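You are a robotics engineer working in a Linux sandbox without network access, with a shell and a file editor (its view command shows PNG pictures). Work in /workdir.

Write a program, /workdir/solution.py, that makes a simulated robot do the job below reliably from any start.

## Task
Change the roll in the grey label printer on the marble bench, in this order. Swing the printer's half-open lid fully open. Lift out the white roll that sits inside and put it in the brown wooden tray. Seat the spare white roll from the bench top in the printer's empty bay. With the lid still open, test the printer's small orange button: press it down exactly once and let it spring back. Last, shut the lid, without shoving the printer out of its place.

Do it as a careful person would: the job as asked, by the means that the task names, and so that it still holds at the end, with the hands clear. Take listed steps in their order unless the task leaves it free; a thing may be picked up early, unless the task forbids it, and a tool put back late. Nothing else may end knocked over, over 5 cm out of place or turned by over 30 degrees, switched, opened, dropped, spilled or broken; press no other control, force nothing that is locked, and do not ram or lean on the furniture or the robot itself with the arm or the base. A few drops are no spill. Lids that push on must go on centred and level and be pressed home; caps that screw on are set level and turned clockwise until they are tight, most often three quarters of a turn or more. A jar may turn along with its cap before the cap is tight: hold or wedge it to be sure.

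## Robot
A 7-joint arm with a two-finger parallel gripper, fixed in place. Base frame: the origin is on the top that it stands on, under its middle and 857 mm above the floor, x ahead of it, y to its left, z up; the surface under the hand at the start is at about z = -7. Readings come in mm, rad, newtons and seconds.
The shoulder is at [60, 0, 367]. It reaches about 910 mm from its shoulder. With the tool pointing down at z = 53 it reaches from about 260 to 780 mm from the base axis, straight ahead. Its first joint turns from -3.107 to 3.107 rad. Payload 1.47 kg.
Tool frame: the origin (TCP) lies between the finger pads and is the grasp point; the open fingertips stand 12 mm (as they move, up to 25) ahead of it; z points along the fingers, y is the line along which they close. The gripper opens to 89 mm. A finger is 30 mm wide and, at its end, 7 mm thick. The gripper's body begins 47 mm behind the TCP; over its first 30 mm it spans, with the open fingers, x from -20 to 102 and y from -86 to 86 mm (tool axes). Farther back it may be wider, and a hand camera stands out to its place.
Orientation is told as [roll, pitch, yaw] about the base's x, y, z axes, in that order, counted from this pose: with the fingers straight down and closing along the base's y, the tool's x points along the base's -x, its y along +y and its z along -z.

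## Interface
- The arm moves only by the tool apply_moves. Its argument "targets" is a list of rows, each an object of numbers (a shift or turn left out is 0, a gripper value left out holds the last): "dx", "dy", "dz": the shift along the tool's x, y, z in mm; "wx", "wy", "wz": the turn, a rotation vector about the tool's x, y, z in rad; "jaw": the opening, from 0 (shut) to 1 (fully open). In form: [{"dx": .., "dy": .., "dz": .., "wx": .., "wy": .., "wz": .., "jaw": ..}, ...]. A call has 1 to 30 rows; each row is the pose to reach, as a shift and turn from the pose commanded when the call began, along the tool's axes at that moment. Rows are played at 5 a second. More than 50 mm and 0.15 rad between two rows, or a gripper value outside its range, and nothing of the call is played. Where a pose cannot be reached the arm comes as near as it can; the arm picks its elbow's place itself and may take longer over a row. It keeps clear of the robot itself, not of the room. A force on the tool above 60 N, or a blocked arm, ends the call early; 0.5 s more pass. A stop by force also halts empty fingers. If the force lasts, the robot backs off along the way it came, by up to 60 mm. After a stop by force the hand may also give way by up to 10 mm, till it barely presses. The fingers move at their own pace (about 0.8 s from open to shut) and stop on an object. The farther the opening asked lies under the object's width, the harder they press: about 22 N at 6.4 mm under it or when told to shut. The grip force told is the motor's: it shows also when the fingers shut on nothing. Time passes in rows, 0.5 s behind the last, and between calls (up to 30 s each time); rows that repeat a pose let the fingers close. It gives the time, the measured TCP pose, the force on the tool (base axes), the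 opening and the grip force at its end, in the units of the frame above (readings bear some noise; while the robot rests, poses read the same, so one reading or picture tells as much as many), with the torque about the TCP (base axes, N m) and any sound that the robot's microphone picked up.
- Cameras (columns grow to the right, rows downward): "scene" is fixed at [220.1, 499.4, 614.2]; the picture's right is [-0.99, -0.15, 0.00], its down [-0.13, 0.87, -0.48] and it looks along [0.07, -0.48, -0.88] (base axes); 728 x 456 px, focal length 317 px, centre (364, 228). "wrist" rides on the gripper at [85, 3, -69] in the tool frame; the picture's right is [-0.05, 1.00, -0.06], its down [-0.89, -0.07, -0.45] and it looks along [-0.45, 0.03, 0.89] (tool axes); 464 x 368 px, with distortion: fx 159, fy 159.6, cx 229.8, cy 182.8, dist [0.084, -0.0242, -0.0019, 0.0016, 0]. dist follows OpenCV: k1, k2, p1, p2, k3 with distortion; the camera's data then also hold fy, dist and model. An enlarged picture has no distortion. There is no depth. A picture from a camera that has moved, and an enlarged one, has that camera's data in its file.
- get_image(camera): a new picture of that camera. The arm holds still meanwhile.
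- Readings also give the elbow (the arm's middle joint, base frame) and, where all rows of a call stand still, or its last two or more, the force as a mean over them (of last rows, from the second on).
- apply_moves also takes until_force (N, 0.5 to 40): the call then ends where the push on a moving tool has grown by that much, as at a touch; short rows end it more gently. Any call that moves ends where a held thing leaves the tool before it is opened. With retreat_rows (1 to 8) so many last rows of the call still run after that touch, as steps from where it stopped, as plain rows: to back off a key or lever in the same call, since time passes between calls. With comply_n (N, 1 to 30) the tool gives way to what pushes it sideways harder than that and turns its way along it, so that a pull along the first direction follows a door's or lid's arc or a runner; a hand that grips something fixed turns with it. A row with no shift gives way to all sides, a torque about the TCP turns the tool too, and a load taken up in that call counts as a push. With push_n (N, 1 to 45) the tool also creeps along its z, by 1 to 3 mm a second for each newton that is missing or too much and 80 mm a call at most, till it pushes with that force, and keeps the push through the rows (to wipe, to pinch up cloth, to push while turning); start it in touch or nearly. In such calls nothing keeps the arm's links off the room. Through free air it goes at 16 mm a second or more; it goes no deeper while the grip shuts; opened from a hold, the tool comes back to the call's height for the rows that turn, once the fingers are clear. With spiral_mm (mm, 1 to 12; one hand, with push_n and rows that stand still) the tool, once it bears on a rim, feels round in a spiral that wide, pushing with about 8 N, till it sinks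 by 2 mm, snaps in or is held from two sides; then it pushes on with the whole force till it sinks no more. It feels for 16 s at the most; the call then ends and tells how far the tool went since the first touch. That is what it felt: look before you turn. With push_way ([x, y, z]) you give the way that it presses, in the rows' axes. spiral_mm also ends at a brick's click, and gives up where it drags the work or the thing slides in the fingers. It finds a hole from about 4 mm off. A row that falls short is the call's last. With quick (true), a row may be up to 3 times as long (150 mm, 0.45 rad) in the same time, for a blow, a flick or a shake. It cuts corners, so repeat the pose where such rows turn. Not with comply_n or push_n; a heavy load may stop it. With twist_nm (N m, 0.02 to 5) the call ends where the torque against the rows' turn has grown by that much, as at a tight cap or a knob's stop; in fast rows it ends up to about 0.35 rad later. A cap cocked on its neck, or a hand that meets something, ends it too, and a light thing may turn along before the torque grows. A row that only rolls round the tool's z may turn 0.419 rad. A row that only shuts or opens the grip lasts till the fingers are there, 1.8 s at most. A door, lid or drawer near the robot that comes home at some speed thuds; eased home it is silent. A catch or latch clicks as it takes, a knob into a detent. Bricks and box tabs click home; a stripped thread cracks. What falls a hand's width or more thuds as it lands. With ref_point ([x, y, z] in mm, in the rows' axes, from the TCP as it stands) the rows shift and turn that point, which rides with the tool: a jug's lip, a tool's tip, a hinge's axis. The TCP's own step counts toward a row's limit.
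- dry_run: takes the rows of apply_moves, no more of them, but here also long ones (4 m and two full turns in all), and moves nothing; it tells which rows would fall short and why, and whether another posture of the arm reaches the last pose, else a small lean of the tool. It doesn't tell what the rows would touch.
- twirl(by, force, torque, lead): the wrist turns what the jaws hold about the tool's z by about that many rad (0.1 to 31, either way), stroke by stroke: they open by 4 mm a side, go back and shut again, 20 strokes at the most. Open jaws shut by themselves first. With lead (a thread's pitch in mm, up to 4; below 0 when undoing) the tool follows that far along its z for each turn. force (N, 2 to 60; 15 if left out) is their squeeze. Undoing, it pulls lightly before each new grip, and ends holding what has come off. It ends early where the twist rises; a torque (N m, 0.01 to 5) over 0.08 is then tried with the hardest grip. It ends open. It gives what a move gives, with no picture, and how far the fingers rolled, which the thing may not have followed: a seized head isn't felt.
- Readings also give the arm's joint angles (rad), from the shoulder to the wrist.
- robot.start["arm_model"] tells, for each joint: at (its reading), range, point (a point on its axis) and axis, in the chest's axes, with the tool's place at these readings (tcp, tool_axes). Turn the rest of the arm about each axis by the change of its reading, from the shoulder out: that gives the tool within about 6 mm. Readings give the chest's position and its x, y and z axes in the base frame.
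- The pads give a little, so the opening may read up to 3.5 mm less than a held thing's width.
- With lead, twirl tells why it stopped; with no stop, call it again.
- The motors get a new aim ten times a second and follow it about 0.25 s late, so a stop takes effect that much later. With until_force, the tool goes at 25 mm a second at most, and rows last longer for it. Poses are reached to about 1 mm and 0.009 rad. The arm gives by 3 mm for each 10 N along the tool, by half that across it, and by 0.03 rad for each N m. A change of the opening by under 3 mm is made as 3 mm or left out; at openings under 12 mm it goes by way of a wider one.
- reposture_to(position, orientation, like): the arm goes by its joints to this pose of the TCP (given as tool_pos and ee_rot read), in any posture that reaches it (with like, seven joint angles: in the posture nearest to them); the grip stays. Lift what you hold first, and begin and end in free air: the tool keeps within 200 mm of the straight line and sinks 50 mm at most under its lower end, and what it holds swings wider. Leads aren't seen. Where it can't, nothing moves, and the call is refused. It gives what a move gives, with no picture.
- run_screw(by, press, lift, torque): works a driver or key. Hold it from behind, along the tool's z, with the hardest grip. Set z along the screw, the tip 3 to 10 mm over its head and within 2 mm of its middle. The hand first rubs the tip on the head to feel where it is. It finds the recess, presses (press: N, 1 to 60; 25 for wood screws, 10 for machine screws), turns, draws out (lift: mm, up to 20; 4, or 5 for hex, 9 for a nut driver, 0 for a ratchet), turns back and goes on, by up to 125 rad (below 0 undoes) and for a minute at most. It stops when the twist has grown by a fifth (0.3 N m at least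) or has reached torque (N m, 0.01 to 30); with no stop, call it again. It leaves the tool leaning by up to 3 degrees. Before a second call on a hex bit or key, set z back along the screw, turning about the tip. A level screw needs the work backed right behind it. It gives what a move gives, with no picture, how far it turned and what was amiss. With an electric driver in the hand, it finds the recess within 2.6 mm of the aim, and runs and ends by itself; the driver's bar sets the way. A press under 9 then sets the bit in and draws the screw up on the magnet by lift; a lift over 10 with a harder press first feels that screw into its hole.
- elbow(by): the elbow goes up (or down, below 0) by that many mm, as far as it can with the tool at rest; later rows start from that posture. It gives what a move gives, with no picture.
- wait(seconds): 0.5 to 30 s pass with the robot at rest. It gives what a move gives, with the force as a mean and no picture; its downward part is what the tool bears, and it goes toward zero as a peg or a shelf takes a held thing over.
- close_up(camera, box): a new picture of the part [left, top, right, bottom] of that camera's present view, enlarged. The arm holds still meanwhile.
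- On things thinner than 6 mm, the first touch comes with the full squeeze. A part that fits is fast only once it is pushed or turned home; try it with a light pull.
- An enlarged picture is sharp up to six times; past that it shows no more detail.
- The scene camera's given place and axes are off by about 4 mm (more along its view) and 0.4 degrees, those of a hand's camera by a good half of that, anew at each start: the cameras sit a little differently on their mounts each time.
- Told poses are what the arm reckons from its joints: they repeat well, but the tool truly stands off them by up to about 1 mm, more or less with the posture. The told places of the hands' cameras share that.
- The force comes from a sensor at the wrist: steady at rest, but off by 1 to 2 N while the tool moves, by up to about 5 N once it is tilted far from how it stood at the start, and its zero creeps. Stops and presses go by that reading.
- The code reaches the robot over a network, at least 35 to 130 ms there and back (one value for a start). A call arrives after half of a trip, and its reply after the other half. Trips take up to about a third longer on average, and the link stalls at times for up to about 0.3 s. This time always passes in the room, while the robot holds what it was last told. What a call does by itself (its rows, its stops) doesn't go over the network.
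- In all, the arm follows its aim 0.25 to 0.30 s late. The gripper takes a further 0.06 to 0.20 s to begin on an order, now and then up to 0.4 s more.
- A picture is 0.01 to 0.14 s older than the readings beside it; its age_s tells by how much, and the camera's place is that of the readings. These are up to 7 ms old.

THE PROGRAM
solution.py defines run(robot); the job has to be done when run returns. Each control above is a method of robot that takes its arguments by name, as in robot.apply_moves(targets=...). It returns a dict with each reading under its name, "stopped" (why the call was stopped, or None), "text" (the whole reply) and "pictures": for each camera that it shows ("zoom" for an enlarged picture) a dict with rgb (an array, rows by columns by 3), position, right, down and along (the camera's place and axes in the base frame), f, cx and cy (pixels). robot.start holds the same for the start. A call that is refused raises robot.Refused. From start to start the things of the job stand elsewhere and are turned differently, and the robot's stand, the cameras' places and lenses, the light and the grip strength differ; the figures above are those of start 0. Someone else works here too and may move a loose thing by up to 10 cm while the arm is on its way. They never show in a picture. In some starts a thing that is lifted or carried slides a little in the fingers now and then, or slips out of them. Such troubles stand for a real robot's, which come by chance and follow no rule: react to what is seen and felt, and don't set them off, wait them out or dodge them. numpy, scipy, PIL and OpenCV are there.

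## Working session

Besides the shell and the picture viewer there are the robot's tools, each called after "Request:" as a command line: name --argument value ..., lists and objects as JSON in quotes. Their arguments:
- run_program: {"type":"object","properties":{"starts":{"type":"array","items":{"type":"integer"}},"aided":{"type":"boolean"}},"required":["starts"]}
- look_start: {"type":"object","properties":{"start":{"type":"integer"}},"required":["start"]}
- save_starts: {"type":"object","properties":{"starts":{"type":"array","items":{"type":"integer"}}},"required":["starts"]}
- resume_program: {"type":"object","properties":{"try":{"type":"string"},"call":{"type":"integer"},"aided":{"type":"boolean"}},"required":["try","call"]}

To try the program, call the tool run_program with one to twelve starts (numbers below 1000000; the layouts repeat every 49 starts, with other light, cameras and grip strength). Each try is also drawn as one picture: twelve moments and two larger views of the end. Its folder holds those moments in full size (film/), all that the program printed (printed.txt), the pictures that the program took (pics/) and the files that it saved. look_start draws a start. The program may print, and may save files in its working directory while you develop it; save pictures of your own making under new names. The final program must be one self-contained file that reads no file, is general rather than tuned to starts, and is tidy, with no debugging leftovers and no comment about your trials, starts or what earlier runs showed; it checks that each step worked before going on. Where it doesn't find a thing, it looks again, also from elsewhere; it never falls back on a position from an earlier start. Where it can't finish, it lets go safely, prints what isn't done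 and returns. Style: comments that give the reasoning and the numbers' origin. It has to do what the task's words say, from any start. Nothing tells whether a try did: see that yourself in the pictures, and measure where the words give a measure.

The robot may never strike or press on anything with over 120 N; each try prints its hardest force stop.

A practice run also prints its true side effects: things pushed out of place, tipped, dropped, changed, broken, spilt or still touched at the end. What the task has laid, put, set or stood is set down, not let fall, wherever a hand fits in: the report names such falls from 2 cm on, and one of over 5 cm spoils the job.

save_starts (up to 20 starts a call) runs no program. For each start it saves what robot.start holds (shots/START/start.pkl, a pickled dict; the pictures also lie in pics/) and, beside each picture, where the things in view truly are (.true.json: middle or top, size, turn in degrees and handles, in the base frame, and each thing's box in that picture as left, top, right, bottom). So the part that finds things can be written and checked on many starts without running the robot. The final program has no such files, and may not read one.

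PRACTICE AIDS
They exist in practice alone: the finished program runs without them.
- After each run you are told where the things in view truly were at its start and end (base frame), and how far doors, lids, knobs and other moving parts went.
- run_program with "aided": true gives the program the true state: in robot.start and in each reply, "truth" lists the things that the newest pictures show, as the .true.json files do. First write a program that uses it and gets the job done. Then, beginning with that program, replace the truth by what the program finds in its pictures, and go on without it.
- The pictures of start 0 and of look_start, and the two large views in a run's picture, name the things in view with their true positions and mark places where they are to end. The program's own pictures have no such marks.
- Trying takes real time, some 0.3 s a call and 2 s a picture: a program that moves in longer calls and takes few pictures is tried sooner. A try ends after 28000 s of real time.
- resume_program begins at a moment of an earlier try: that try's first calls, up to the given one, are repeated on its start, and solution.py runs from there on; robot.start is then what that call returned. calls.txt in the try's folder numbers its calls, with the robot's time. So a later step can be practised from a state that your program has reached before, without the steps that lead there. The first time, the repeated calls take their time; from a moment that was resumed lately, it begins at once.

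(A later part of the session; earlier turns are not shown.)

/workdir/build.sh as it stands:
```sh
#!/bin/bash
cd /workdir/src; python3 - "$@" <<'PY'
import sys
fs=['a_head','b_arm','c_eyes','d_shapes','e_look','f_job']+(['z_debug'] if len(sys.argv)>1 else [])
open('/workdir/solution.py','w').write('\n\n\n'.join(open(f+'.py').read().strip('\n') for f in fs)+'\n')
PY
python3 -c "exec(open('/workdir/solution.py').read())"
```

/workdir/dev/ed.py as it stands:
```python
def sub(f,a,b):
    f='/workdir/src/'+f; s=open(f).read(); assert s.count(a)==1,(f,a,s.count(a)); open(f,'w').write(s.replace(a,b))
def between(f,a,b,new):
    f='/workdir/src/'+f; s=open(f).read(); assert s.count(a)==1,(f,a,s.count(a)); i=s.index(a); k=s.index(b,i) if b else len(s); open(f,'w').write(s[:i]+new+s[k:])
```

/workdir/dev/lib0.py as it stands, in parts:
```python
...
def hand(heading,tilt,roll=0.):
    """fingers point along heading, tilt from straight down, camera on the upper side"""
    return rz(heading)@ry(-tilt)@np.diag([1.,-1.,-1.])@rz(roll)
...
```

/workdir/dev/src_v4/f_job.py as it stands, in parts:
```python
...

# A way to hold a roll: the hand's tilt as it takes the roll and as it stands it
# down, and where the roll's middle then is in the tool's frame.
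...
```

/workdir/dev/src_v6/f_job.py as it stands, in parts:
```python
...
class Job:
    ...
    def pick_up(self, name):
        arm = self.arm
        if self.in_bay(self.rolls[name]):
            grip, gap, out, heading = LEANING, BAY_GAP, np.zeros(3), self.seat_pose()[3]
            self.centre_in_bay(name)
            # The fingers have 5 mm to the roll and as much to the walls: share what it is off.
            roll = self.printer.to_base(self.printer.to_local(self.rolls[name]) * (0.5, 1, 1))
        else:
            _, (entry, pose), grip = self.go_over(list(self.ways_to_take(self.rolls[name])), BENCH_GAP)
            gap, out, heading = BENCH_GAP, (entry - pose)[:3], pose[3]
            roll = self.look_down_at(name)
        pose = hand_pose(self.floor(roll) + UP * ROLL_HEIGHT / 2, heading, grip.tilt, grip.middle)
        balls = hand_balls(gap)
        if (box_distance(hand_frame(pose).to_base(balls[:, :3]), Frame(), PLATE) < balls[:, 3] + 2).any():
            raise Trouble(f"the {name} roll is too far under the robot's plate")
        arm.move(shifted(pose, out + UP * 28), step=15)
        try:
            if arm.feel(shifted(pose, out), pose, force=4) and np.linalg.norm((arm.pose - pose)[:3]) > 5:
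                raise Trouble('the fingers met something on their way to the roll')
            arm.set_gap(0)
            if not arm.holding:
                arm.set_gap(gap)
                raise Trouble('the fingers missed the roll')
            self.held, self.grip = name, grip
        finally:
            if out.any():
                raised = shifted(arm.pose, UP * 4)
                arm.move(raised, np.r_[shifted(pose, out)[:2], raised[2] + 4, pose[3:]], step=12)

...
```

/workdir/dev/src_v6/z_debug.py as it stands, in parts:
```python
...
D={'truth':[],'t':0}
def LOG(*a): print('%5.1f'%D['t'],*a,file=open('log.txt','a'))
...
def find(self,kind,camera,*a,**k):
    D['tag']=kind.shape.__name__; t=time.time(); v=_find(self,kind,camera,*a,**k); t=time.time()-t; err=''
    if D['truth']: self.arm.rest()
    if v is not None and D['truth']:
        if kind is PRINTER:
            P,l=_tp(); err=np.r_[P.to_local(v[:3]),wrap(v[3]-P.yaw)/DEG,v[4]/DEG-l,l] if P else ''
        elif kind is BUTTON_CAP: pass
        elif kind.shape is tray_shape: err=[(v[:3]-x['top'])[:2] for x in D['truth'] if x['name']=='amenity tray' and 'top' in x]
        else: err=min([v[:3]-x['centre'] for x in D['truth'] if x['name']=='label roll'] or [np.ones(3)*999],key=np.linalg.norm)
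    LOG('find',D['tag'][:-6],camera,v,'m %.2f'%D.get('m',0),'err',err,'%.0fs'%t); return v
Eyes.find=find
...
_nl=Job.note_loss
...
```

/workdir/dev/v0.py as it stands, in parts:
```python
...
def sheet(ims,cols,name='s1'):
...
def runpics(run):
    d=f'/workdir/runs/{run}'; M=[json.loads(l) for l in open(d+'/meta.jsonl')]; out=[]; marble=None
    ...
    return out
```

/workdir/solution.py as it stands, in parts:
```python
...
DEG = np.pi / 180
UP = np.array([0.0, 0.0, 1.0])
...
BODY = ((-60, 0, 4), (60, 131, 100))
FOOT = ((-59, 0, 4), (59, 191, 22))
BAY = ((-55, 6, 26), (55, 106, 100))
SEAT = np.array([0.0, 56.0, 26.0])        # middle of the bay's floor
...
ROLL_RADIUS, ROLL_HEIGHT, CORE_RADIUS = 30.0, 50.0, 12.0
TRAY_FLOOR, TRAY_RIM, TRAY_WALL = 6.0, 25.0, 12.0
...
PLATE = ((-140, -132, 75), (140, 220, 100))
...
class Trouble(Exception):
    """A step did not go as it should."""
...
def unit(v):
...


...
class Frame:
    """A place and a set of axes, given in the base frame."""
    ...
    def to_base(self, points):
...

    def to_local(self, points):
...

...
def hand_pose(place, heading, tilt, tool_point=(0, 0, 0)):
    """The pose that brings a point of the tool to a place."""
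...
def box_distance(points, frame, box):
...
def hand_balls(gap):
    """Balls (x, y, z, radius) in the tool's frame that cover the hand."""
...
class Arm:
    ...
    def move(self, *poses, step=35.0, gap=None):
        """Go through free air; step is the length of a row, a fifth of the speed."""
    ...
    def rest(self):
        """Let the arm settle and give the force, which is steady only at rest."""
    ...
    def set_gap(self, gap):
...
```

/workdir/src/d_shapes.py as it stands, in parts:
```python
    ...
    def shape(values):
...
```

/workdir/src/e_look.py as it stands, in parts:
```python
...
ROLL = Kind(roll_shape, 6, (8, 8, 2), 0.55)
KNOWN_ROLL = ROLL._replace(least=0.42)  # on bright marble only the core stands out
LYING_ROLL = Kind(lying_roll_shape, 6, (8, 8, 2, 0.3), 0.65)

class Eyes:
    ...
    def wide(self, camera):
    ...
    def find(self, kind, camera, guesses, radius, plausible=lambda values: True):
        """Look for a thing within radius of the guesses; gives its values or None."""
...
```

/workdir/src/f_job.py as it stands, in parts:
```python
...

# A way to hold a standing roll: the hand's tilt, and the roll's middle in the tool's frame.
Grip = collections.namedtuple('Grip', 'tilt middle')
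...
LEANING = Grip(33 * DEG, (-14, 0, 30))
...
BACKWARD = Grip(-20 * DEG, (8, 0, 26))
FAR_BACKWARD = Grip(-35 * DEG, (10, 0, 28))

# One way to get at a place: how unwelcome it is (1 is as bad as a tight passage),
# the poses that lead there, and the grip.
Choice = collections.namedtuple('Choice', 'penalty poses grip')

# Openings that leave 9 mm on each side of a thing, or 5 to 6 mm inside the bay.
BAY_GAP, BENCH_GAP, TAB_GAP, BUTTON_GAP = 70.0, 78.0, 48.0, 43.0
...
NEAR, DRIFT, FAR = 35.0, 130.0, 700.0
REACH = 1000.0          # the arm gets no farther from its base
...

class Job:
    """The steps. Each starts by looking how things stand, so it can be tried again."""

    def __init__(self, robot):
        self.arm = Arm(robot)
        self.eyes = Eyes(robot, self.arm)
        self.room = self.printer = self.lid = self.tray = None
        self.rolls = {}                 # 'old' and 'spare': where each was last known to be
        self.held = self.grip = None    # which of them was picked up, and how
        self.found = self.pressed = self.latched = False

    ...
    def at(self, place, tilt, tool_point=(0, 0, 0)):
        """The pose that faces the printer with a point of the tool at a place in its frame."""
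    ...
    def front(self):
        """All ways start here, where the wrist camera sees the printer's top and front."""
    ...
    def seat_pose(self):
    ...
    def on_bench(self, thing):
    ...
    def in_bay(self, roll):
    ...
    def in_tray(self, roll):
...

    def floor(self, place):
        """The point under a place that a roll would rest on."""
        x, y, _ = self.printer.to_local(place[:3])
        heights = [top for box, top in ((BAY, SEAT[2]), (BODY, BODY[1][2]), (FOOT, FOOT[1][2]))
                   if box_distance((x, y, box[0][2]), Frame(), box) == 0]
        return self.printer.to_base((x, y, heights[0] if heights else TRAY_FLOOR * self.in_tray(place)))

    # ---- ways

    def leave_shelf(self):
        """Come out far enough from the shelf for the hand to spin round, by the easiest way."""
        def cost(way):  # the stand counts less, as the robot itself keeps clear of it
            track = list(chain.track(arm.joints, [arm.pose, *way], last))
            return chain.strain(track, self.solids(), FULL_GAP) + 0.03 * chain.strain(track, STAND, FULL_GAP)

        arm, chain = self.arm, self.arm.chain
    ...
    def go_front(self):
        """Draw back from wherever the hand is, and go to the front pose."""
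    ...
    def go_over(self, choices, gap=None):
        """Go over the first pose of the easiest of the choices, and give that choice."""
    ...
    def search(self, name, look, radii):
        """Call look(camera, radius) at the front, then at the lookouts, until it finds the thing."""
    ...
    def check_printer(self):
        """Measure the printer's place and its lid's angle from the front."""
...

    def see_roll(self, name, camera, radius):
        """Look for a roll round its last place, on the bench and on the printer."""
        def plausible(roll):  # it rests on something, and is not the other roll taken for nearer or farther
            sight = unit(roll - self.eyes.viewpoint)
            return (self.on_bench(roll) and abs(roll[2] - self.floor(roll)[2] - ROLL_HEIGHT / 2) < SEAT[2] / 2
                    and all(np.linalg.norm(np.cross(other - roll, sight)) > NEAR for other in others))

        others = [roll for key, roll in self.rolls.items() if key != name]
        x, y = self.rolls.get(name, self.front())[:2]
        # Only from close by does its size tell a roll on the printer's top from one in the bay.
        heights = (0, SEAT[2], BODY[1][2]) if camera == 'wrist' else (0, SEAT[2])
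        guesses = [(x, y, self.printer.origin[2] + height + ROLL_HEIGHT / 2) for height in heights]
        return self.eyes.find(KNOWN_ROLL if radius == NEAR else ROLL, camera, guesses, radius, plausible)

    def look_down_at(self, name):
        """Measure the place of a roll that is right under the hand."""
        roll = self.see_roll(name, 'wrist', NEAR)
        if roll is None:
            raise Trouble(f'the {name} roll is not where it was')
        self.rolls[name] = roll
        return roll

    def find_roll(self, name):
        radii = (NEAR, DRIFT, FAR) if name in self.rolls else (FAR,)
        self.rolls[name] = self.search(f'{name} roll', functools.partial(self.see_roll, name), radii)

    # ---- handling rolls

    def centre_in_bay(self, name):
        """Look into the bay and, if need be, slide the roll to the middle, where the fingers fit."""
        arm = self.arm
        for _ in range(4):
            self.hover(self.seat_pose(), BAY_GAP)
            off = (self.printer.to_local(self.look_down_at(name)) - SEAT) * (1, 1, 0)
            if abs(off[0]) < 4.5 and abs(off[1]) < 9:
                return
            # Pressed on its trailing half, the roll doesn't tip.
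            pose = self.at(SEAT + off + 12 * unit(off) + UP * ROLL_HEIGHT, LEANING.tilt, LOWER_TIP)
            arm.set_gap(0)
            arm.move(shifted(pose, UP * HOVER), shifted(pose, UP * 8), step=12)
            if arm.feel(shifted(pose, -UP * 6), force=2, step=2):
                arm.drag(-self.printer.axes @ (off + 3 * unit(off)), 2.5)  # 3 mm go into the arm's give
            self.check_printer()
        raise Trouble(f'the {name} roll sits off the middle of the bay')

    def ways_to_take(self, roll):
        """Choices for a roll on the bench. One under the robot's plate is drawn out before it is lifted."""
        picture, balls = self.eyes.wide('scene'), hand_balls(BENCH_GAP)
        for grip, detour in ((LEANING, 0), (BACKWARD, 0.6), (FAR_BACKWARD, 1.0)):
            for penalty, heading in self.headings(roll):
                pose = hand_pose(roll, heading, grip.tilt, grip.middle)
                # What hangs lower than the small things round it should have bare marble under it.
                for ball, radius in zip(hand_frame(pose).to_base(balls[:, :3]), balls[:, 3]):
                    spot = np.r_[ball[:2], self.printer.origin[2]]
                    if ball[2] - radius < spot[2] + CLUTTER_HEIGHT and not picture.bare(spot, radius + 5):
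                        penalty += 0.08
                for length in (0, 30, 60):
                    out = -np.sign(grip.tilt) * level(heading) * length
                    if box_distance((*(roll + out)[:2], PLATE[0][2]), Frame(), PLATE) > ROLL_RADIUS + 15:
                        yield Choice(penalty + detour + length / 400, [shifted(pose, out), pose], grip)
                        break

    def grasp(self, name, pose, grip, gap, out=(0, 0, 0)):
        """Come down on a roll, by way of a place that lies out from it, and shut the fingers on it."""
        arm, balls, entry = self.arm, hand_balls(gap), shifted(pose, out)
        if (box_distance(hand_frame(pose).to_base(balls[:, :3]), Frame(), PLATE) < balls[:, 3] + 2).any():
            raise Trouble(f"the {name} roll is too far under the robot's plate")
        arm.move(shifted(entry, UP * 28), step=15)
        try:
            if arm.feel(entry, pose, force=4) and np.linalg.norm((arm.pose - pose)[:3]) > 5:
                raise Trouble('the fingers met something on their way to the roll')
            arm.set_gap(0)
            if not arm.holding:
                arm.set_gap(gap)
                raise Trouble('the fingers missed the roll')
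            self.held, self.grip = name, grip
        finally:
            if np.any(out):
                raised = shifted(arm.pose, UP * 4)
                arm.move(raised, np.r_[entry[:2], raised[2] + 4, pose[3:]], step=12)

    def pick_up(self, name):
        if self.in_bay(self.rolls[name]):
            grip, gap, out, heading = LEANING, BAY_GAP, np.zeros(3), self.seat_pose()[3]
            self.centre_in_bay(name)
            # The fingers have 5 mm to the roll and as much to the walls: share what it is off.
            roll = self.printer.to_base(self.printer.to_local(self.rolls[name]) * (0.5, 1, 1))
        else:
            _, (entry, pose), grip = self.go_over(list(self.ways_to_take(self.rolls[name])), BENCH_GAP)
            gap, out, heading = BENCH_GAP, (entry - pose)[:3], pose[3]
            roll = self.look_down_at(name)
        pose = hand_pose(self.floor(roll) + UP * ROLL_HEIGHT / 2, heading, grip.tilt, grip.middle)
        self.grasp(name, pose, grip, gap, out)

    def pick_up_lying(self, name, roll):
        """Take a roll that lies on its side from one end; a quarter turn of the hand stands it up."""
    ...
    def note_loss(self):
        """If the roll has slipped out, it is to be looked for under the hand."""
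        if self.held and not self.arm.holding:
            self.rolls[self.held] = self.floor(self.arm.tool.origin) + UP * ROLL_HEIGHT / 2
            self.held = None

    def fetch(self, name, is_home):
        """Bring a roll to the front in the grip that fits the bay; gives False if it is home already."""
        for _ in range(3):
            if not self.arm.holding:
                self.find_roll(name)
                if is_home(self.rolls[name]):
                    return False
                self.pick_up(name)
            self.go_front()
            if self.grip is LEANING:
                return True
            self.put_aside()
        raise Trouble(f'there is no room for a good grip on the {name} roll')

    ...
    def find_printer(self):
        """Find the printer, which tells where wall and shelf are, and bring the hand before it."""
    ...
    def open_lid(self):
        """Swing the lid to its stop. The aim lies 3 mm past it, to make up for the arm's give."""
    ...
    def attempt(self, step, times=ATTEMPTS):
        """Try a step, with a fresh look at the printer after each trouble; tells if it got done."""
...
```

View /workdir/pics/s1.png

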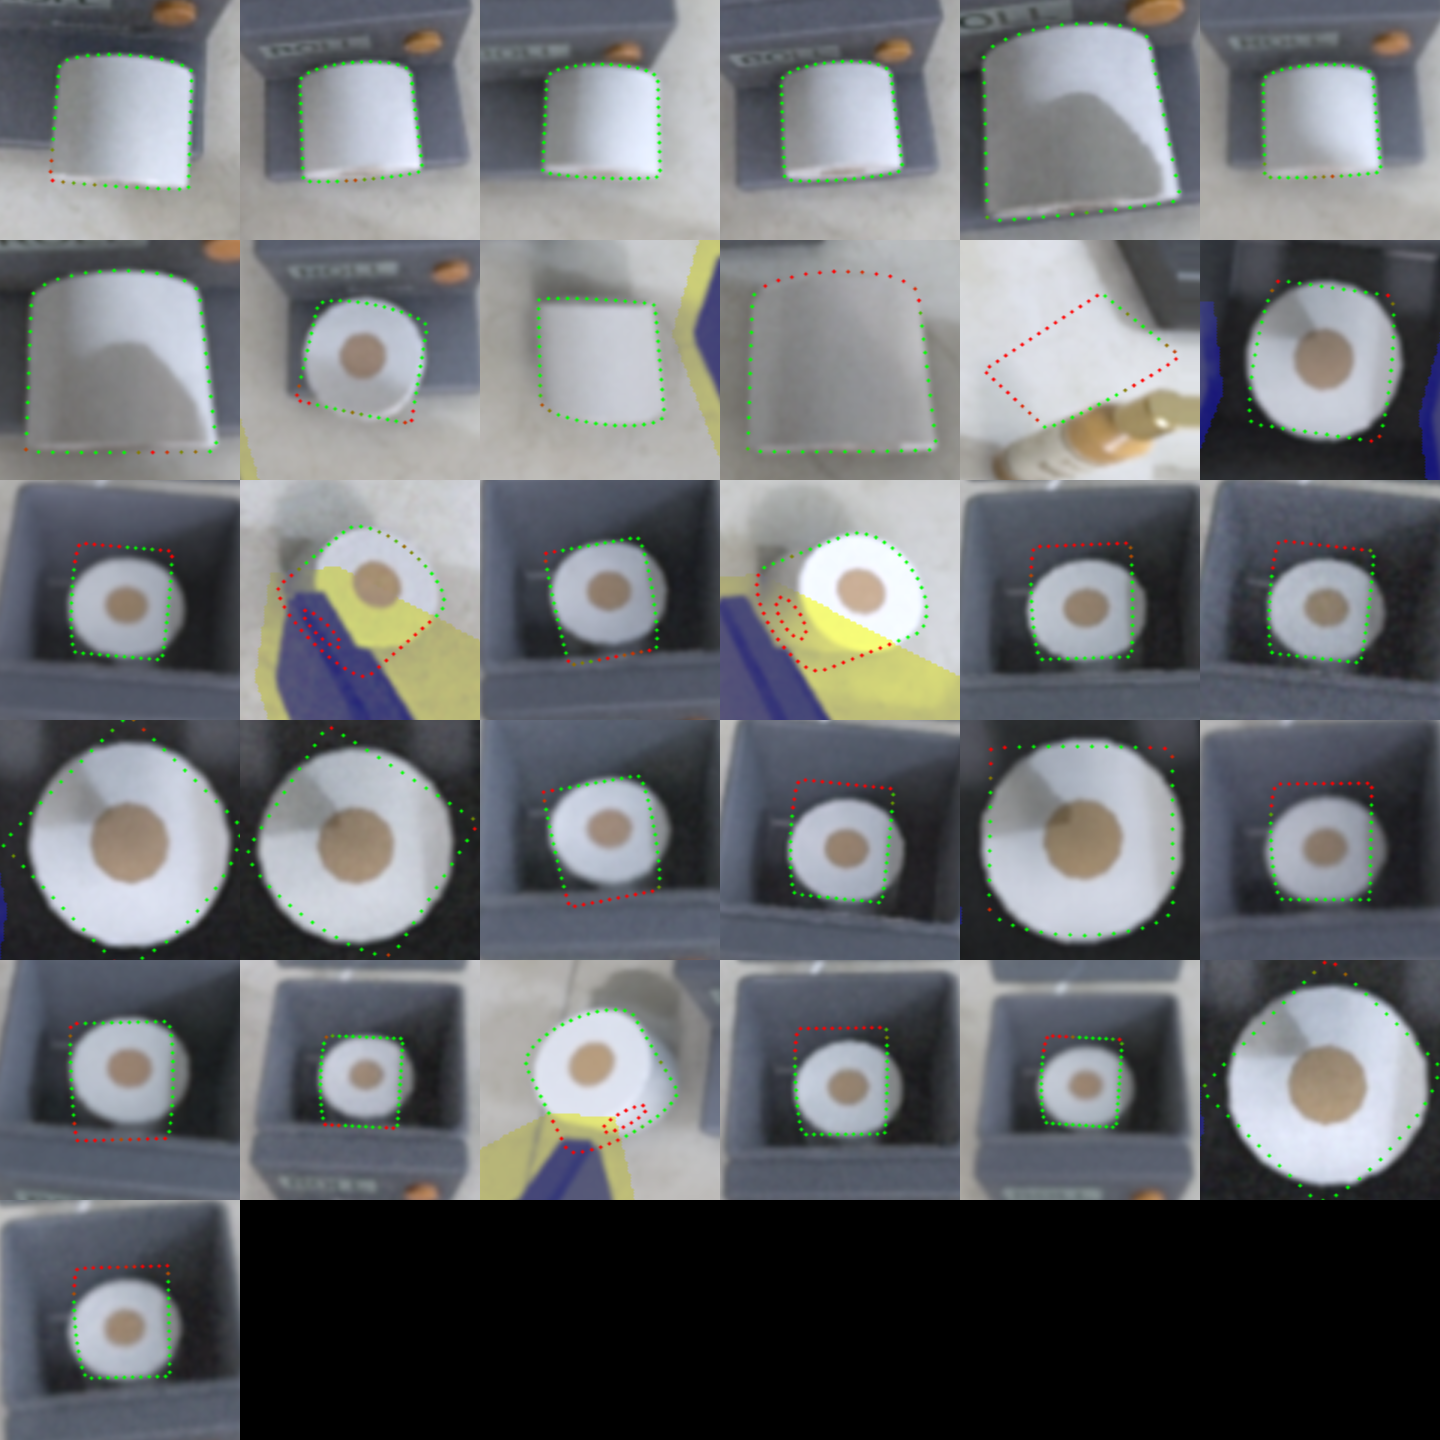

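```bash
cd /workdir/dev && cp src_v6/f_job.py ../src/f_job.py && python3 - <<'E'
from ed import *
sub('e_look.py','(8, 8, 2, 0.3), 0.65)','(8, 8, 2, 0.3), 0.5)')
sub('f_job.py','''FAR_BACKWARD = Grip(-35 * DEG, (10, 0, 28))
''','''FAR_BACKWARD = Grip(-35 * DEG, (10, 0, 28))
# For a roll that has fallen on its side. A quarter turn from the first stands it
# up; the other two only bring it to where there is room for that.
RIGHTING = Grip(FAR_BACKWARD.tilt + 90 * DEG, FAR_BACKWARD.middle)
LYING_STEEP, LYING_IN_BAY = Grip(0, (0, 0, 12)), Grip(LEANING.tilt, (-12, 0, 25))
''')
sub('f_job.py','A way to hold a standing roll:','A way to hold a roll:')
sub('f_job.py','''

class Job:''','''

def lies(roll):
    """A roll on its side has the heading of its axis as a fourth value."""
    return len(roll) > 3


class Job:''')
sub('f_job.py','''        self.found = self.pressed''','''        self.fallen = set()             # those that have slipped out of the fingers
        self.found = self.pressed''')
between('f_job.py','    def floor(self, place):','    # ---- ways','''    def resting(self, roll):
        """Where a roll's middle is if it rests on what is under it."""
        x, y, _ = self.printer.to_local(roll[:3])
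        floors = [top for box, top in ((BAY, SEAT[2]), (BODY, BODY[1][2]), (FOOT, FOOT[1][2]))
                  if box_distance((x, y, box[0][2]), Frame(), box) == 0] or [TRAY_FLOOR * self.in_tray(roll)]
        return self.printer.to_base((x, y, floors[0] + (ROLL_RADIUS if lies(roll) else ROLL_HEIGHT / 2)))

''')
between('f_job.py','    def see_roll(self','    def find_roll','''    def see_roll(self, name, camera, radius):
        """Look for a roll round its last place, on the bench and on the printer."""
        def plausible(roll):  # it rests on something, and is not the other roll taken for nearer or farther
            sight = unit(roll[:3] - self.eyes.viewpoint)
            return (self.on_bench(roll) and abs(roll[2] - self.resting(roll)[2]) < SEAT[2] / 2
                    and all(np.linalg.norm(np.cross(other - roll[:3], sight)) > NEAR for other in others))

        others = [roll[:3] for key, roll in self.rolls.items() if key != name]
        last = self.rolls.get(name, self.front()[:3])
        if lies(last) and camera == 'scene':  # from afar, its end could pass for a top
            return None
        # Only from close by does its size tell a roll on the printer's top from one in the bay.
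        floors = self.printer.origin[2] + np.array((0, SEAT[2], BODY[1][2])[:3 if camera == 'wrist' else 2])
        guesses = [(*last[:2], floor + ROLL_HEIGHT / 2) for floor in floors]
        roll = self.eyes.find(KNOWN_ROLL if radius == NEAR else ROLL, camera, guesses, radius, plausible)
        if roll is None and name in self.fallen and camera == 'wrist':
            guesses = [(*last[:2], floor + ROLL_RADIUS, yaw * DEG) for floor in floors for yaw in range(0, 180, 20)]
            roll = self.eyes.find(LYING_ROLL, camera, guesses, radius + ROLL_RADIUS, plausible)
        return roll

    def look_down_at(self, name):
        """Measure the place of a roll that is right under the hand."""
        last, roll = self.rolls[name], self.see_roll(name, 'wrist', NEAR)
        if roll is None:
            raise Trouble(f'the {name} roll is not where it was')
        self.rolls[name] = roll
        if lies(roll) != lies(last):
            raise Trouble(f'the {name} roll is not the way up that it seemed')
        return roll

''')
sub('f_job.py','self.printer.to_local(self.look_down_at(name)) - SEAT','self.printer.to_local(self.look_down_at(name)[:3]) - SEAT')
sub('f_job.py','''            if abs(off[0]) < 4.5 and abs(off[1]) < 9:
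''','''            if lies(self.rolls[name]) or (abs(off[0]) < 4.5 and abs(off[1]) < 9):
''')
between('f_job.py','''        picture, balls = self.eyes.wide('scene')''','                # What hangs','''        picture, balls = self.eyes.wide('scene'), hand_balls(BENCH_GAP)
        if lies(roll):
            grips, headings = ((RIGHTING, 0), (LYING_STEEP, 1.5)), [(0, roll[3]), (0, roll[3] + np.pi)]
        else:
            grips, headings = ((LEANING, 0), (BACKWARD, 0.6), (FAR_BACKWARD, 1.0)), self.headings(roll)
        for grip, detour in grips:
            for penalty, heading in headings:
                pose = hand_pose(roll[:3], heading, grip.tilt, grip.middle)
''')
sub('f_job.py','(*(roll + out)[:2], PLATE[0][2])','(*(roll[:2] + out[:2]), PLATE[0][2])')
between('f_job.py','    def pick_up(self, name):','        balls = hand_balls(gap)','''    def pick_up(self, name):
        arm = self.arm
        if self.in_bay(self.rolls[name]):
            self.centre_in_bay(name)
            grip = LYING_IN_BAY if lies(self.rolls[name]) else LEANING
            gap, out, heading = BAY_GAP, np.zeros(3), self.seat_pose()[3]
            # The fingers have 5 mm to the roll and as much to the walls: share what it is off.
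            middle = self.printer.to_base(self.printer.to_local(self.resting(self.rolls[name])) * (0.5, 1, 1))
        else:
            _, (entry, pose), grip = self.go_over(list(self.ways_to_take(self.rolls[name])), BENCH_GAP)
            gap, out, heading = BENCH_GAP, (entry - pose)[:3], pose[3]
            middle = self.resting(self.look_down_at(name))
        pose = hand_pose(middle, heading, grip.tilt, grip.middle)
''')
sub('f_job.py','self.held, self.grip = name, grip\n','self.held, self.grip = name, FAR_BACKWARD if grip is RIGHTING else grip\n')
sub('f_job.py','''self.floor(self.arm.tool.origin) + UP * ROLL_HEIGHT / 2
''','''self.resting(self.arm.tool.origin)
            self.fallen.add(self.held)
''')
sub('f_job.py','''        for _ in range(3):
            if not self.arm.holding:
                self.find_roll(name)
                if is_home(self.rolls[name]):
''','''        for _ in range(4):
            if not self.arm.holding:
                self.find_roll(name)
                if is_home(self.rolls[name]) and name not in self.fallen:  # else it is set down anew
''')
sub('z_debug.py',"LOG('find',D['tag'][:-6]","LOG('find',D['tag'][:-6].replace('_','')")
E
cat > drop_test.py <<'E'

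def run(robot):
    job=Job(robot); arm=job.arm
    job.find_printer(); job.open_lid()
    job.rolls['old']=job.printer.to_base(SEAT + UP * ROLL_HEIGHT / 2); job.find_roll('spare')
    job.tray = job.search('tray', job.see_tray, [REACH])
    def fetch(): job.fetch('old',lambda r:False)
    rng=np.random.default_rng(int(abs(robot.start['tool_pos'][0])*10))
    for k in range(7):
        if not job.attempt(fetch,4): print('FAILED'); break
        y=rng.uniform(75,225); f=(y-56)/(212-56)
        pose=job.at((0,y,158),(33+15*f)*DEG,LEANING.middle)
        arm.move(pose); arm.set_gap(70); robot.wait(seconds=2); _nl(job)
        job.go_front(); D['tag']='drop'; job.eyes.wide('wrist'); arm.rest()
        LOG('DROP',round(y),[(t['tilt'],job.printer.to_local(t['centre'])) for t in D['truth'] if t['name']=='label roll' and np.linalg.norm(np.array(t['centre'])-job.rolls['spare'])>25])
        job.check_printer()
E
cd ..; grep -n "floor(" src/f_job.py; bash build.sh debug; cat dev/drop_test.py >> solution.py
```

```text
(no output)
```

Request:
run_program --starts '[148,151,152,154]' --aided true

```text
start 148: the program ran to its end; ended at 211 s after 217 calls; force stops 0; side effects: label roll tipped; label roll was dropped, not set down; picture: runs/041_start148/film.png
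truly, at the start (base frame, mm): label printer lid middle [544.0, -353.0, 139.0], turned to 37.2 degrees (shut 0.0, open 105.0); label roll middle [543.0, -338.0, 48.0], turned -177.0 degrees; amenity tray top [884.0, 5.0, 3.0], turned -170.0 degrees; label roll middle [416.0, -174.0, 22.0], turned -155.0 degrees; print button middle [504.0, -262.0, 72.0], slid to -0.0 (shut 0.0, open 3.0)
truly, at the end (base frame, mm): label printer lid middle [547.0, -416.0, 153.0], turned to 105.0 degrees (shut 0.0, open 105.0); label roll middle [531.0, -364.0, 53.0], turned -177.0 degrees; amenity tray top [884.0, 5.0, 3.0], turned -170.0 degrees; label roll middle [416.0, -174.0, 22.0], turned -155.0 degrees; label printer bay top [543.0, -339.0, 23.0], turned -177.0 degrees; print button middle [503.0, -263.0, 72.0], slid to -0.0 (shut 0.0, open 3.0); toothbrush charger middle [744.0, -436.0, 28.0], turned -177.0 degrees; toothbrush charger cord middle [740.0, -546.0, 34.0]; label printer cord middle [569.0, -490.0, 44.0]; steriliser box start button middle [893.0, -319.0, 31.0], slid to -0.0 (shut 0.0, open 3.0); label printer middle [541.0, -299.0, 47.0], turned -177.0 degrees; steriliser box cord middle [902.0, -533.0, 33.0]; steriliser box lid middle [967.0, -395.0, 90.0], turned to -0.0 degrees (shut 0.0, open 105.0); steriliser box middle [966.0, -381.0, 40.0], turned -177.0 degrees; steriliser box plug middle [886.0, -569.0, 167.0], turned -177.0 degrees; label printer plug middle [566.0, -585.0, 167.0], turned -177.0 degrees
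truly, parts that move: label printer lid turns from 0 (shut) to 105 (open) degrees: 37.2 at the start, 37.2 to 105 on the way, 105 at the end; print button slides from 0 (shut) to 3 (open) mm: -0 at the start, -0 to -0 on the way, -0 at the end; spares drawer slides from 0 (shut) to 336 (open) mm: 0 at the start, 0 to 0 on the way, 0 at the end; steriliser box start button slides from 0 (shut) to 3 (open) mm: -0 at the start, -0 to -0 on the way, -0 at the end; steriliser box lid turns from 0 (shut) to 105 (open) degrees: -0 at the start, -0 to -0 on the way, -0 at the end
fetch: the fingers met something on their way to the roll
fetch: the fingers met something on their way to the roll
fetch: the old roll is not where it was
fetch: the old roll is not where it was
FAILED

start 151: the program ran to its end; ended at 355 s after 339 calls; force stops 0; side effects: label roll tipped; brush dock is still touched; label roll was dropped, not set down; picture: runs/041_start151/film.png
truly, at the start (base frame, mm): label printer lid middle [588.0, 59.0, 139.0], turned to 47.6 degrees (shut 0.0, open 105.0); label roll middle [573.0, 76.0, 42.0], turned -137.0 degrees; amenity tray top [448.0, 510.0, -3.0], turned 93.0 degrees; label roll middle [292.0, 352.0, 16.0], turned -94.0 degrees; print button middle [493.0, 108.0, 66.0], slid to -0.0 (shut 0.0, open 3.0)
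truly, at the end (base frame, mm): label printer lid middle [626.0, 19.0, 146.0], turned to 105.0 degrees (shut 0.0, open 105.0); label roll middle [581.0, 57.0, 42.0], turned 173.0 degrees; amenity tray top [448.0, 510.0, -3.0], turned 93.0 degrees; label roll middle [292.0, 352.0, 16.0], turned -94.0 degrees; print button middle [493.0, 107.0, 66.0], slid to -0.0 (shut 0.0, open 3.0); toothbrush charger middle [788.0, 131.0, 21.0], turned -136.0 degrees; toothbrush charger cord middle [857.0, 46.0, 27.0]; label printer cord middle [691.0, -24.0, 37.0]; label printer middle [545.0, 104.0, 41.0], turned -136.0 degrees; toothbrush charger plug middle [867.0, 12.0, 161.0], turned -137.0 degrees; steriliser box cord middle [972.0, 160.0, 27.0]; steriliser box middle [922.0, 317.0, 33.0], turned -137.0 degrees; steriliser box lid middle [932.0, 307.0, 84.0], turned to -0.0 degrees (shut 0.0, open 105.0); steriliser box plug middle [983.0, 123.0, 161.0], turned -137.0 degrees; comb middle [818.0, 412.0, -7.0], turned -133.0 degrees; toothbrush middle [780.0, 458.0, -1.0], turned -137.0 degrees
truly, parts that move: label printer lid turns from 0 (shut) to 105 (open) degrees: 47.6 at the start, 47.6 to 105 on the way, 105 at the end; print button slides from 0 (shut) to 3 (open) mm: -0 at the start, -0 to -0 on the way, -0 at the end; spares drawer slides from 0 (shut) to 336 (open) mm: 0 at the start, 0 to 0 on the way, 0 at the end; steriliser box start button slides from 0 (shut) to 3 (open) mm: -0 at the start, -0 to -0 on the way, -0 at the end; steriliser box lid turns from 0 (shut) to 105 (open) degrees: -0 at the start, -0 to -0 on the way, -0 at the end
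fetch: the fingers met something on their way to the roll
fetch: the fingers met something on their way to the roll
fetch: the fingers met something on their way to the roll
fetch: the fingers met something on their way to the roll
FAILED

start 152: the program ran to its end; ended at 319 s after 325 calls; force stops 0; side effects: label roll tipped; label roll was dropped, not set down; picture: runs/041_start152/film.png
truly, at the start (base frame, mm): label printer lid middle [616.0, 99.0, 143.0], turned to 49.1 degrees (shut 0.0, open 105.0); label roll middle [600.0, 116.0, 45.0], turned -137.0 degrees; amenity tray top [371.0, 465.0, -1.0], turned -154.0 degrees; label roll middle [327.0, 56.0, 19.0], turned 132.0 degrees; label printer bay top [600.0, 116.0, 20.0], turned -137.0 degrees; print button middle [520.0, 149.0, 69.0], slid to -0.0 (shut 0.0, open 3.0)
truly, at the end (base frame, mm): label printer lid middle [654.0, 59.0, 149.0], turned to 105.0 degrees (shut 0.0, open 105.0); label roll middle [596.0, 122.0, 50.0], turned -136.0 degrees; amenity tray top [371.0, 465.0, -1.0], turned -154.0 degrees; label roll middle [327.0, 56.0, 19.0], turned 132.0 degrees; print button middle [521.0, 147.0, 69.0], slid to -0.0 (shut 0.0, open 3.0); toothbrush charger middle [816.0, 172.0, 24.0], turned -137.0 degrees; toothbrush charger cord middle [884.0, 86.0, 31.0]; label printer cord middle [719.0, 17.0, 40.0]; toothbrush charger plug middle [894.0, 53.0, 164.0], turned -137.0 degrees; label printer middle [574.0, 144.0, 44.0], turned -136.0 degrees; steriliser box cord middle [1000.0, 201.0, 30.0]; steriliser box lid middle [959.0, 348.0, 87.0], turned to -0.0 degrees (shut 0.0, open 105.0); steriliser box middle [950.0, 358.0, 36.0], turned -137.0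 degrees; steriliser box plug middle [1010.0, 163.0, 164.0], turned -137.0 degrees; label printer plug middle [778.0, -57.0, 164.0], turned -137.0 degrees; comb middle [846.0, 453.0, -4.0], turned -133.0 degrees
truly, parts that move: label printer lid turns from 0 (shut) to 105 (open) degrees: 49.1 at the start, 49.1 to 105 on the way, 105 at the end; print button slides from 0 (shut) to 3 (open) mm: -0 at the start, -0 to -0 on the way, -0 at the end; spares drawer slides from 0 (shut) to 336 (open) mm: 0 at the start, 0 to 0 on the way, 0 at the end; steriliser box start button slides from 0 (shut) to 3 (open) mm: -0 at the start, -0 to -0 on the way, -0 at the end; steriliser box lid turns from 0 (shut) to 105 (open) degrees: -0 at the start, -0 to -0 on the way, -0 at the end
fetch: the old roll is not the way up that it seemed
fetch: the old roll is not where it was
fetch: the old roll is not where it was
fetch: the old roll is not where it was
fetch: the old roll is not where it was
FAILED

start 154: the program ran to its end; ended at 225 s after 218 calls; force stops 0; side effects: label roll tipped; label roll was dropped, not set down; picture: runs/041_start154/film.png
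truly, at the start (base frame, mm): label printer lid middle [607.0, 62.0, 146.0], turned to 45.0 degrees (shut 0.0, open 105.0); label roll middle [593.0, 76.0, 50.0], turned -137.0 degrees; amenity tray top [489.0, 363.0, 5.0], turned 5.0 degrees; label roll middle [370.0, 26.0, 24.0], turned 133.0 degrees; print button middle [513.0, 109.0, 74.0], slid to -0.0 (shut 0.0, open 3.0)
truly, at the end (base frame, mm): label printer lid middle [647.0, 19.0, 154.0], turned to 105.0 degrees (shut 0.0, open 105.0); label roll middle [581.0, 86.0, 55.0], turned -136.0 degrees; amenity tray top [489.0, 363.0, 5.0], turned 5.0 degrees; label roll middle [370.0, 26.0, 24.0], turned 133.0 degrees; print button middle [514.0, 106.0, 74.0], slid to -0.0 (shut 0.0, open 3.0); toothbrush charger middle [815.0, 129.0, 29.0], turned -136.0 degrees; toothbrush charger cord middle [881.0, 44.0, 36.0]; label printer cord middle [711.0, -24.0, 45.0]; toothbrush charger plug middle [887.0, 12.0, 169.0], turned -137.0 degrees; steriliser box start button middle [848.0, 317.0, 33.0], slid to -0.0 (shut 0.0, open 3.0); label printer middle [566.0, 103.0, 49.0], turned -136.0 degrees; steriliser box cord middle [993.0, 159.0, 35.0]; steriliser box lid middle [953.0, 306.0, 92.0], turned to -0.0 degrees (shut 0.0, open 105.0); steriliser box plug middle [1003.0, 121.0, 169.0], turned -137.0 degrees; steriliser box middle [944.0, 316.0, 41.0], turned -137.0 degrees; comb middle [841.0, 412.0, 1.0], turned -133.0 degrees
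truly, parts that move: label printer lid turns from 0 (shut) to 105 (open) degrees: 45 at the start, 44.9 to 105 on the way, 105 at the end; print button slides from 0 (shut) to 3 (open) mm: -0 at the start, -0 to -0 on the way, -0 at the end; spares drawer slides from 0 (shut) to 336 (open) mm: -0 at the start, -0 to -0 on the way, -0 at the end; steriliser box start button slides from 0 (shut) to 3 (open) mm: -0 at the start, -0 to -0 on the way, -0 at the end; steriliser box lid turns from 0 (shut) to 105 (open) degrees: -0 at the start, -0 to -0 on the way, -0 at the end
fetch: the old roll is not where it was
fetch: the old roll is not where it was
fetch: the fingers missed the roll
fetch: the old roll is not where it was
FAILED
```

```bash
cd /workdir && bash build.sh; n=$(ls runs | tail -1 | cut -c1-3); for d in runs/${n}_*; do echo $d; grep -h "DROP\|TROUBLE\|lyingroll wrist \[" $d/log.txt | sed 's/wrist \[[^]]*\]//' | cut -c1-130; done
```

```text
runs/041_start148
 85.0 DROP 99 [(90, array([-13.5,  31.6,  56. ]))]
115.0 find lyingroll  m 0.53 err [192.4 -50.8 -21.4] 7s
126.4 find lyingroll  m 0.73 err [206.9 -49.8 -14.6] 2s
130.2 TROUBLE the fingers met something on their way to the roll [192.1   1.4  44.3] [-0.2  1.7 -0.4  0.4 -0.7  0.9  1.8]
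145.3 find lyingroll  m 0.54 err [192.7 -51.3 -21.5] 2s
156.3 find lyingroll  m 0.73 err [207.  -50.  -15.5] 2s
159.3 TROUBLE the fingers met something on their way to the roll [191.9   0.9  44.1] [-0.2  1.7 -0.4  0.4 -0.7  0.9  1.8]
174.2 find lyingroll  m 0.53 err [192.4 -51.1 -21.2] 2s
185.7 TROUBLE the old roll is not where it was [176.8   1.7  88.5] [-0.1  1.3 -0.4  0.9 -0.7  0.8  1.9]
200.1 find lyingroll  m 0.53 err [192.2 -50.7 -20.9] 2s
211.2 TROUBLE the old roll is not where it was [176.5   1.4  87.8] [-0.1  1.3 -0.4  0.9 -0.7  0.8  1.9]
runs/041_start151
 89.0 DROP 152 [(90, array([  1.3, 163.7,  52.6]))]
102.7 find lyingroll  m 0.85 err [ 0.4 -0.7 -1.6] 3s
112.9 find lyingroll  m 0.78 err [ 0.8 -0.7 -2.1] 3s
175.1 DROP 181 [(0, array([-11.8, 179. ,  47.6]))]
214.5 DROP 89 [(180, array([-6.1, 37.3, 52.4]))]
249.0 find lyingroll  m 0.53 err [179.1  76.5 -17.6] 10s
260.6 find lyingroll  m 0.67 err [ 480.  -213.7    5.5] 2s
263.8 TROUBLE the fingers met something on their way to the roll [190.2  -5.   44.9] [ 0.7  1.3 -0.4  1.2 -0.8  0.7  2.1]
279.3 find lyingroll  m 0.54 err [177.6  76.1 -16.8] 2s
290.8 find lyingroll  m 0.68 err [ 479.8 -213.4    9.6] 3s
294.0 TROUBLE the fingers met something on their way to the roll [189.7  -4.9  44.7] [ 0.7  1.3 -0.5  1.2 -0.9  0.7  2.1]
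309.7 find lyingroll  m 0.55 err [177.1  75.9 -16.7] 3s
321.6 find lyingroll  m 0.63 err [ 477.5 -209.    10.8] 3s
324.8 TROUBLE the fingers met something on their way to the roll [189.8   0.1  44.9] [ 0.7  1.3 -0.5  1.2 -0.9  0.7  2.1]
340.0 find lyingroll  m 0.54 err [177.7  76.  -17.2] 3s
351.5 find lyingroll  m 0.65 err [ 479.5 -213.8    8. ] 2s
354.7 TROUBLE the fingers met something on their way to the roll [188.9  -5.5  45.1] [ 0.7  1.3 -0.5  1.2 -0.9  0.7  2.1]
runs/041_start152
 86.5 DROP 222 [(0, array([ 11.2, 242.1,  26.1]))]
124.4 DROP 108 [(0, array([  0.2, 108.8, 126. ]))]
146.4 find lyingroll  m 0.63 err [-0.6 -3.8  7.1] 4s
155.1 TROUBLE the old roll is not the way up that it seemed [ -2.7 106.2 190.1] [ 0.6  0.4 -0.4  2.   0.2  0.8  2.6]
195.0 DROP 104 [(90, array([ 0.6, 64.5, 56.9]))]
227.3 find lyingroll  m 0.52 err [191.1  52.5 -22.9] 8s
239.4 TROUBLE the old roll is not where it was [175.9   0.1  87.5] [ 0.7  1.3 -0.4  1.1 -0.8  0.8  2. ]
255.5 find lyingroll  m 0.51 err [191.   52.3 -23.2] 2s
266.9 TROUBLE the old roll is not where it was [175.1  -0.6  86.2] [ 0.7  1.3 -0.4  1.1 -0.8  0.8  2. ]
281.5 find lyingroll  m 0.52 err [190.9  52.5 -22.9] 2s
293.0 TROUBLE the old roll is not where it was [175.6   0.   86.8] [ 0.7  1.3 -0.4  1.1 -0.8  0.8  2. ]
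307.6 find lyingroll  m 0.51 err [190.9  52.6 -23. ] 3s
319.0 TROUBLE the old roll is not where it was [175.6  -0.   87.1] [ 0.7  1.3 -0.4  1.1 -0.8  0.8  2. ]
runs/041_start154
 91.3 DROP 97 [(90, array([-1.8, 73.3, 55.7]))]
125.1 find lyingroll  m 0.54 err [199.5  47.3 -21. ] 9s
136.9 TROUBLE the old roll is not where it was [175.1  -0.8  87. ] [ 0.7  1.2 -0.4  1.3 -0.9  0.7  2. ]
151.8 find lyingroll  m 0.55 err [199.5  47.1 -20.9] 3s
163.7 TROUBLE the old roll is not where it was [175.4  -1.4  87.6] [ 0.7  1.2 -0.4  1.3 -0.9  0.7  2.1]
178.4 find lyingroll  m 0.55 err [199.5  47.2 -20.9] 3s
190.0 find lyingroll  m 0.69 err [420.4 117.8  18.7] 3s
197.1 TROUBLE the fingers missed the roll [193.5  -0.   46.7] [ 0.7  1.3 -0.4  1.1 -0.8  0.8  2. ]
212.8 find lyingroll  m 0.53 err [206.3  44.3 -21.7] 3s
224.5 TROUBLE the old roll is not where it was [177.8  -8.5  87.5] [ 0.7  1.2 -0.4  1.2 -0.9  0.7  2. ]
```

```bash
cd /workdir/dev && cat > w5.py <<'E'
from q1 import *
T=[]
for run,k in (('041_start148',0),('041_start151',2),('041_start152',1),('041_start152',2),('041_start154',0)):
    PM=runpics(run); idx=[i for i,(p,m) in enumerate(PM) if m['tag']=='drop'][k]
    p,m=PM[idx+2]; print(run,m['name']); im=(255*np.clip(p.colour/1.5,0,1)**.7).astype(np.uint8)[:,:,::-1]; T.append(cv2.resize(im,None,fx=480/im.shape[0],fy=480/im.shape[0]))
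sheet(T,5)
E
python3 w5.py; grep -A14 "DROP 89" ../runs/041_start151/log.txt | cut -c1-100;  grep -A10 "DROP 104" ../runs/041_start152/log.txt | cut -c1-100
```

```text
041_start148 095_zoom
041_start151 227_zoom
041_start152 136_zoom
041_start152 219_zoom
041_start154 096_zoom
214.5 DROP 89 [(180, array([-6.1, 37.3, 52.4]))]
219.1 find printer wrist [611.3  33.7 -10.5   0.8   1.8] m 0.88 err [  0.   -0.4  -1.5  -0.2  -0.7 1
223.1 find roll scene None m 0.07 err  2s
225.5 find roll wrist None m 0.10 err  2s
228.2 find lyingroll wrist None m 0.39 err  2s
230.7 find roll scene None m 0.07 err  2s
233.1 find roll wrist None m 0.04 err  2s
236.4 find lyingroll wrist None m 0.37 err  3s
239.2 find roll scene None m 0.20 err  2s
242.0 find roll wrist None m 0.19 err  2s
249.0 find lyingroll wrist [760.1 133.5  24.4   2.3] m 0.53 err [179.1  76.5 -17.6] 10s
255.5    over [array([740.7, 154.6,  32.3, 312.5,  55. ]), array([740.7, 154.6,  32.3, 312.5,  55. ]
257.9 find roll wrist None m 0.23 err  2s
260.6 find lyingroll wrist [772.  138.3  21.5   0.8] m 0.67 err [ 480.  -213.7    5.5] 2s
263.8    feel True [0.7 0.8 7. ] [-1.5  0.3 -0.2] 105.0
195.0 DROP 104 [(90, array([ 0.6, 64.5, 56.9]))]
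199.4 find printer wrist [639.7  74.9  -7.    0.8   1.8] m 0.85 err [ -0.3   0.1  -1.    0.1  -1.4 1
203.4 find roll scene None m 0.06 err  2s
205.7 find roll wrist None m 0.10 err  2s
208.3 find lyingroll wrist None m 0.49 err  3s
210.7 find roll scene None m 0.14 err  2s
213.0 find roll wrist None m 0.08 err  2s
216.2 find lyingroll wrist None m 0.43 err  3s
219.0 find roll scene None m 0.23 err  2s
221.7 find roll wrist None m 0.12 err  2s
227.3 find lyingroll wrist [787.1 174.5  27.1   2.3] m 0.52 err [191.1  52.5 -22.9] 8s
```

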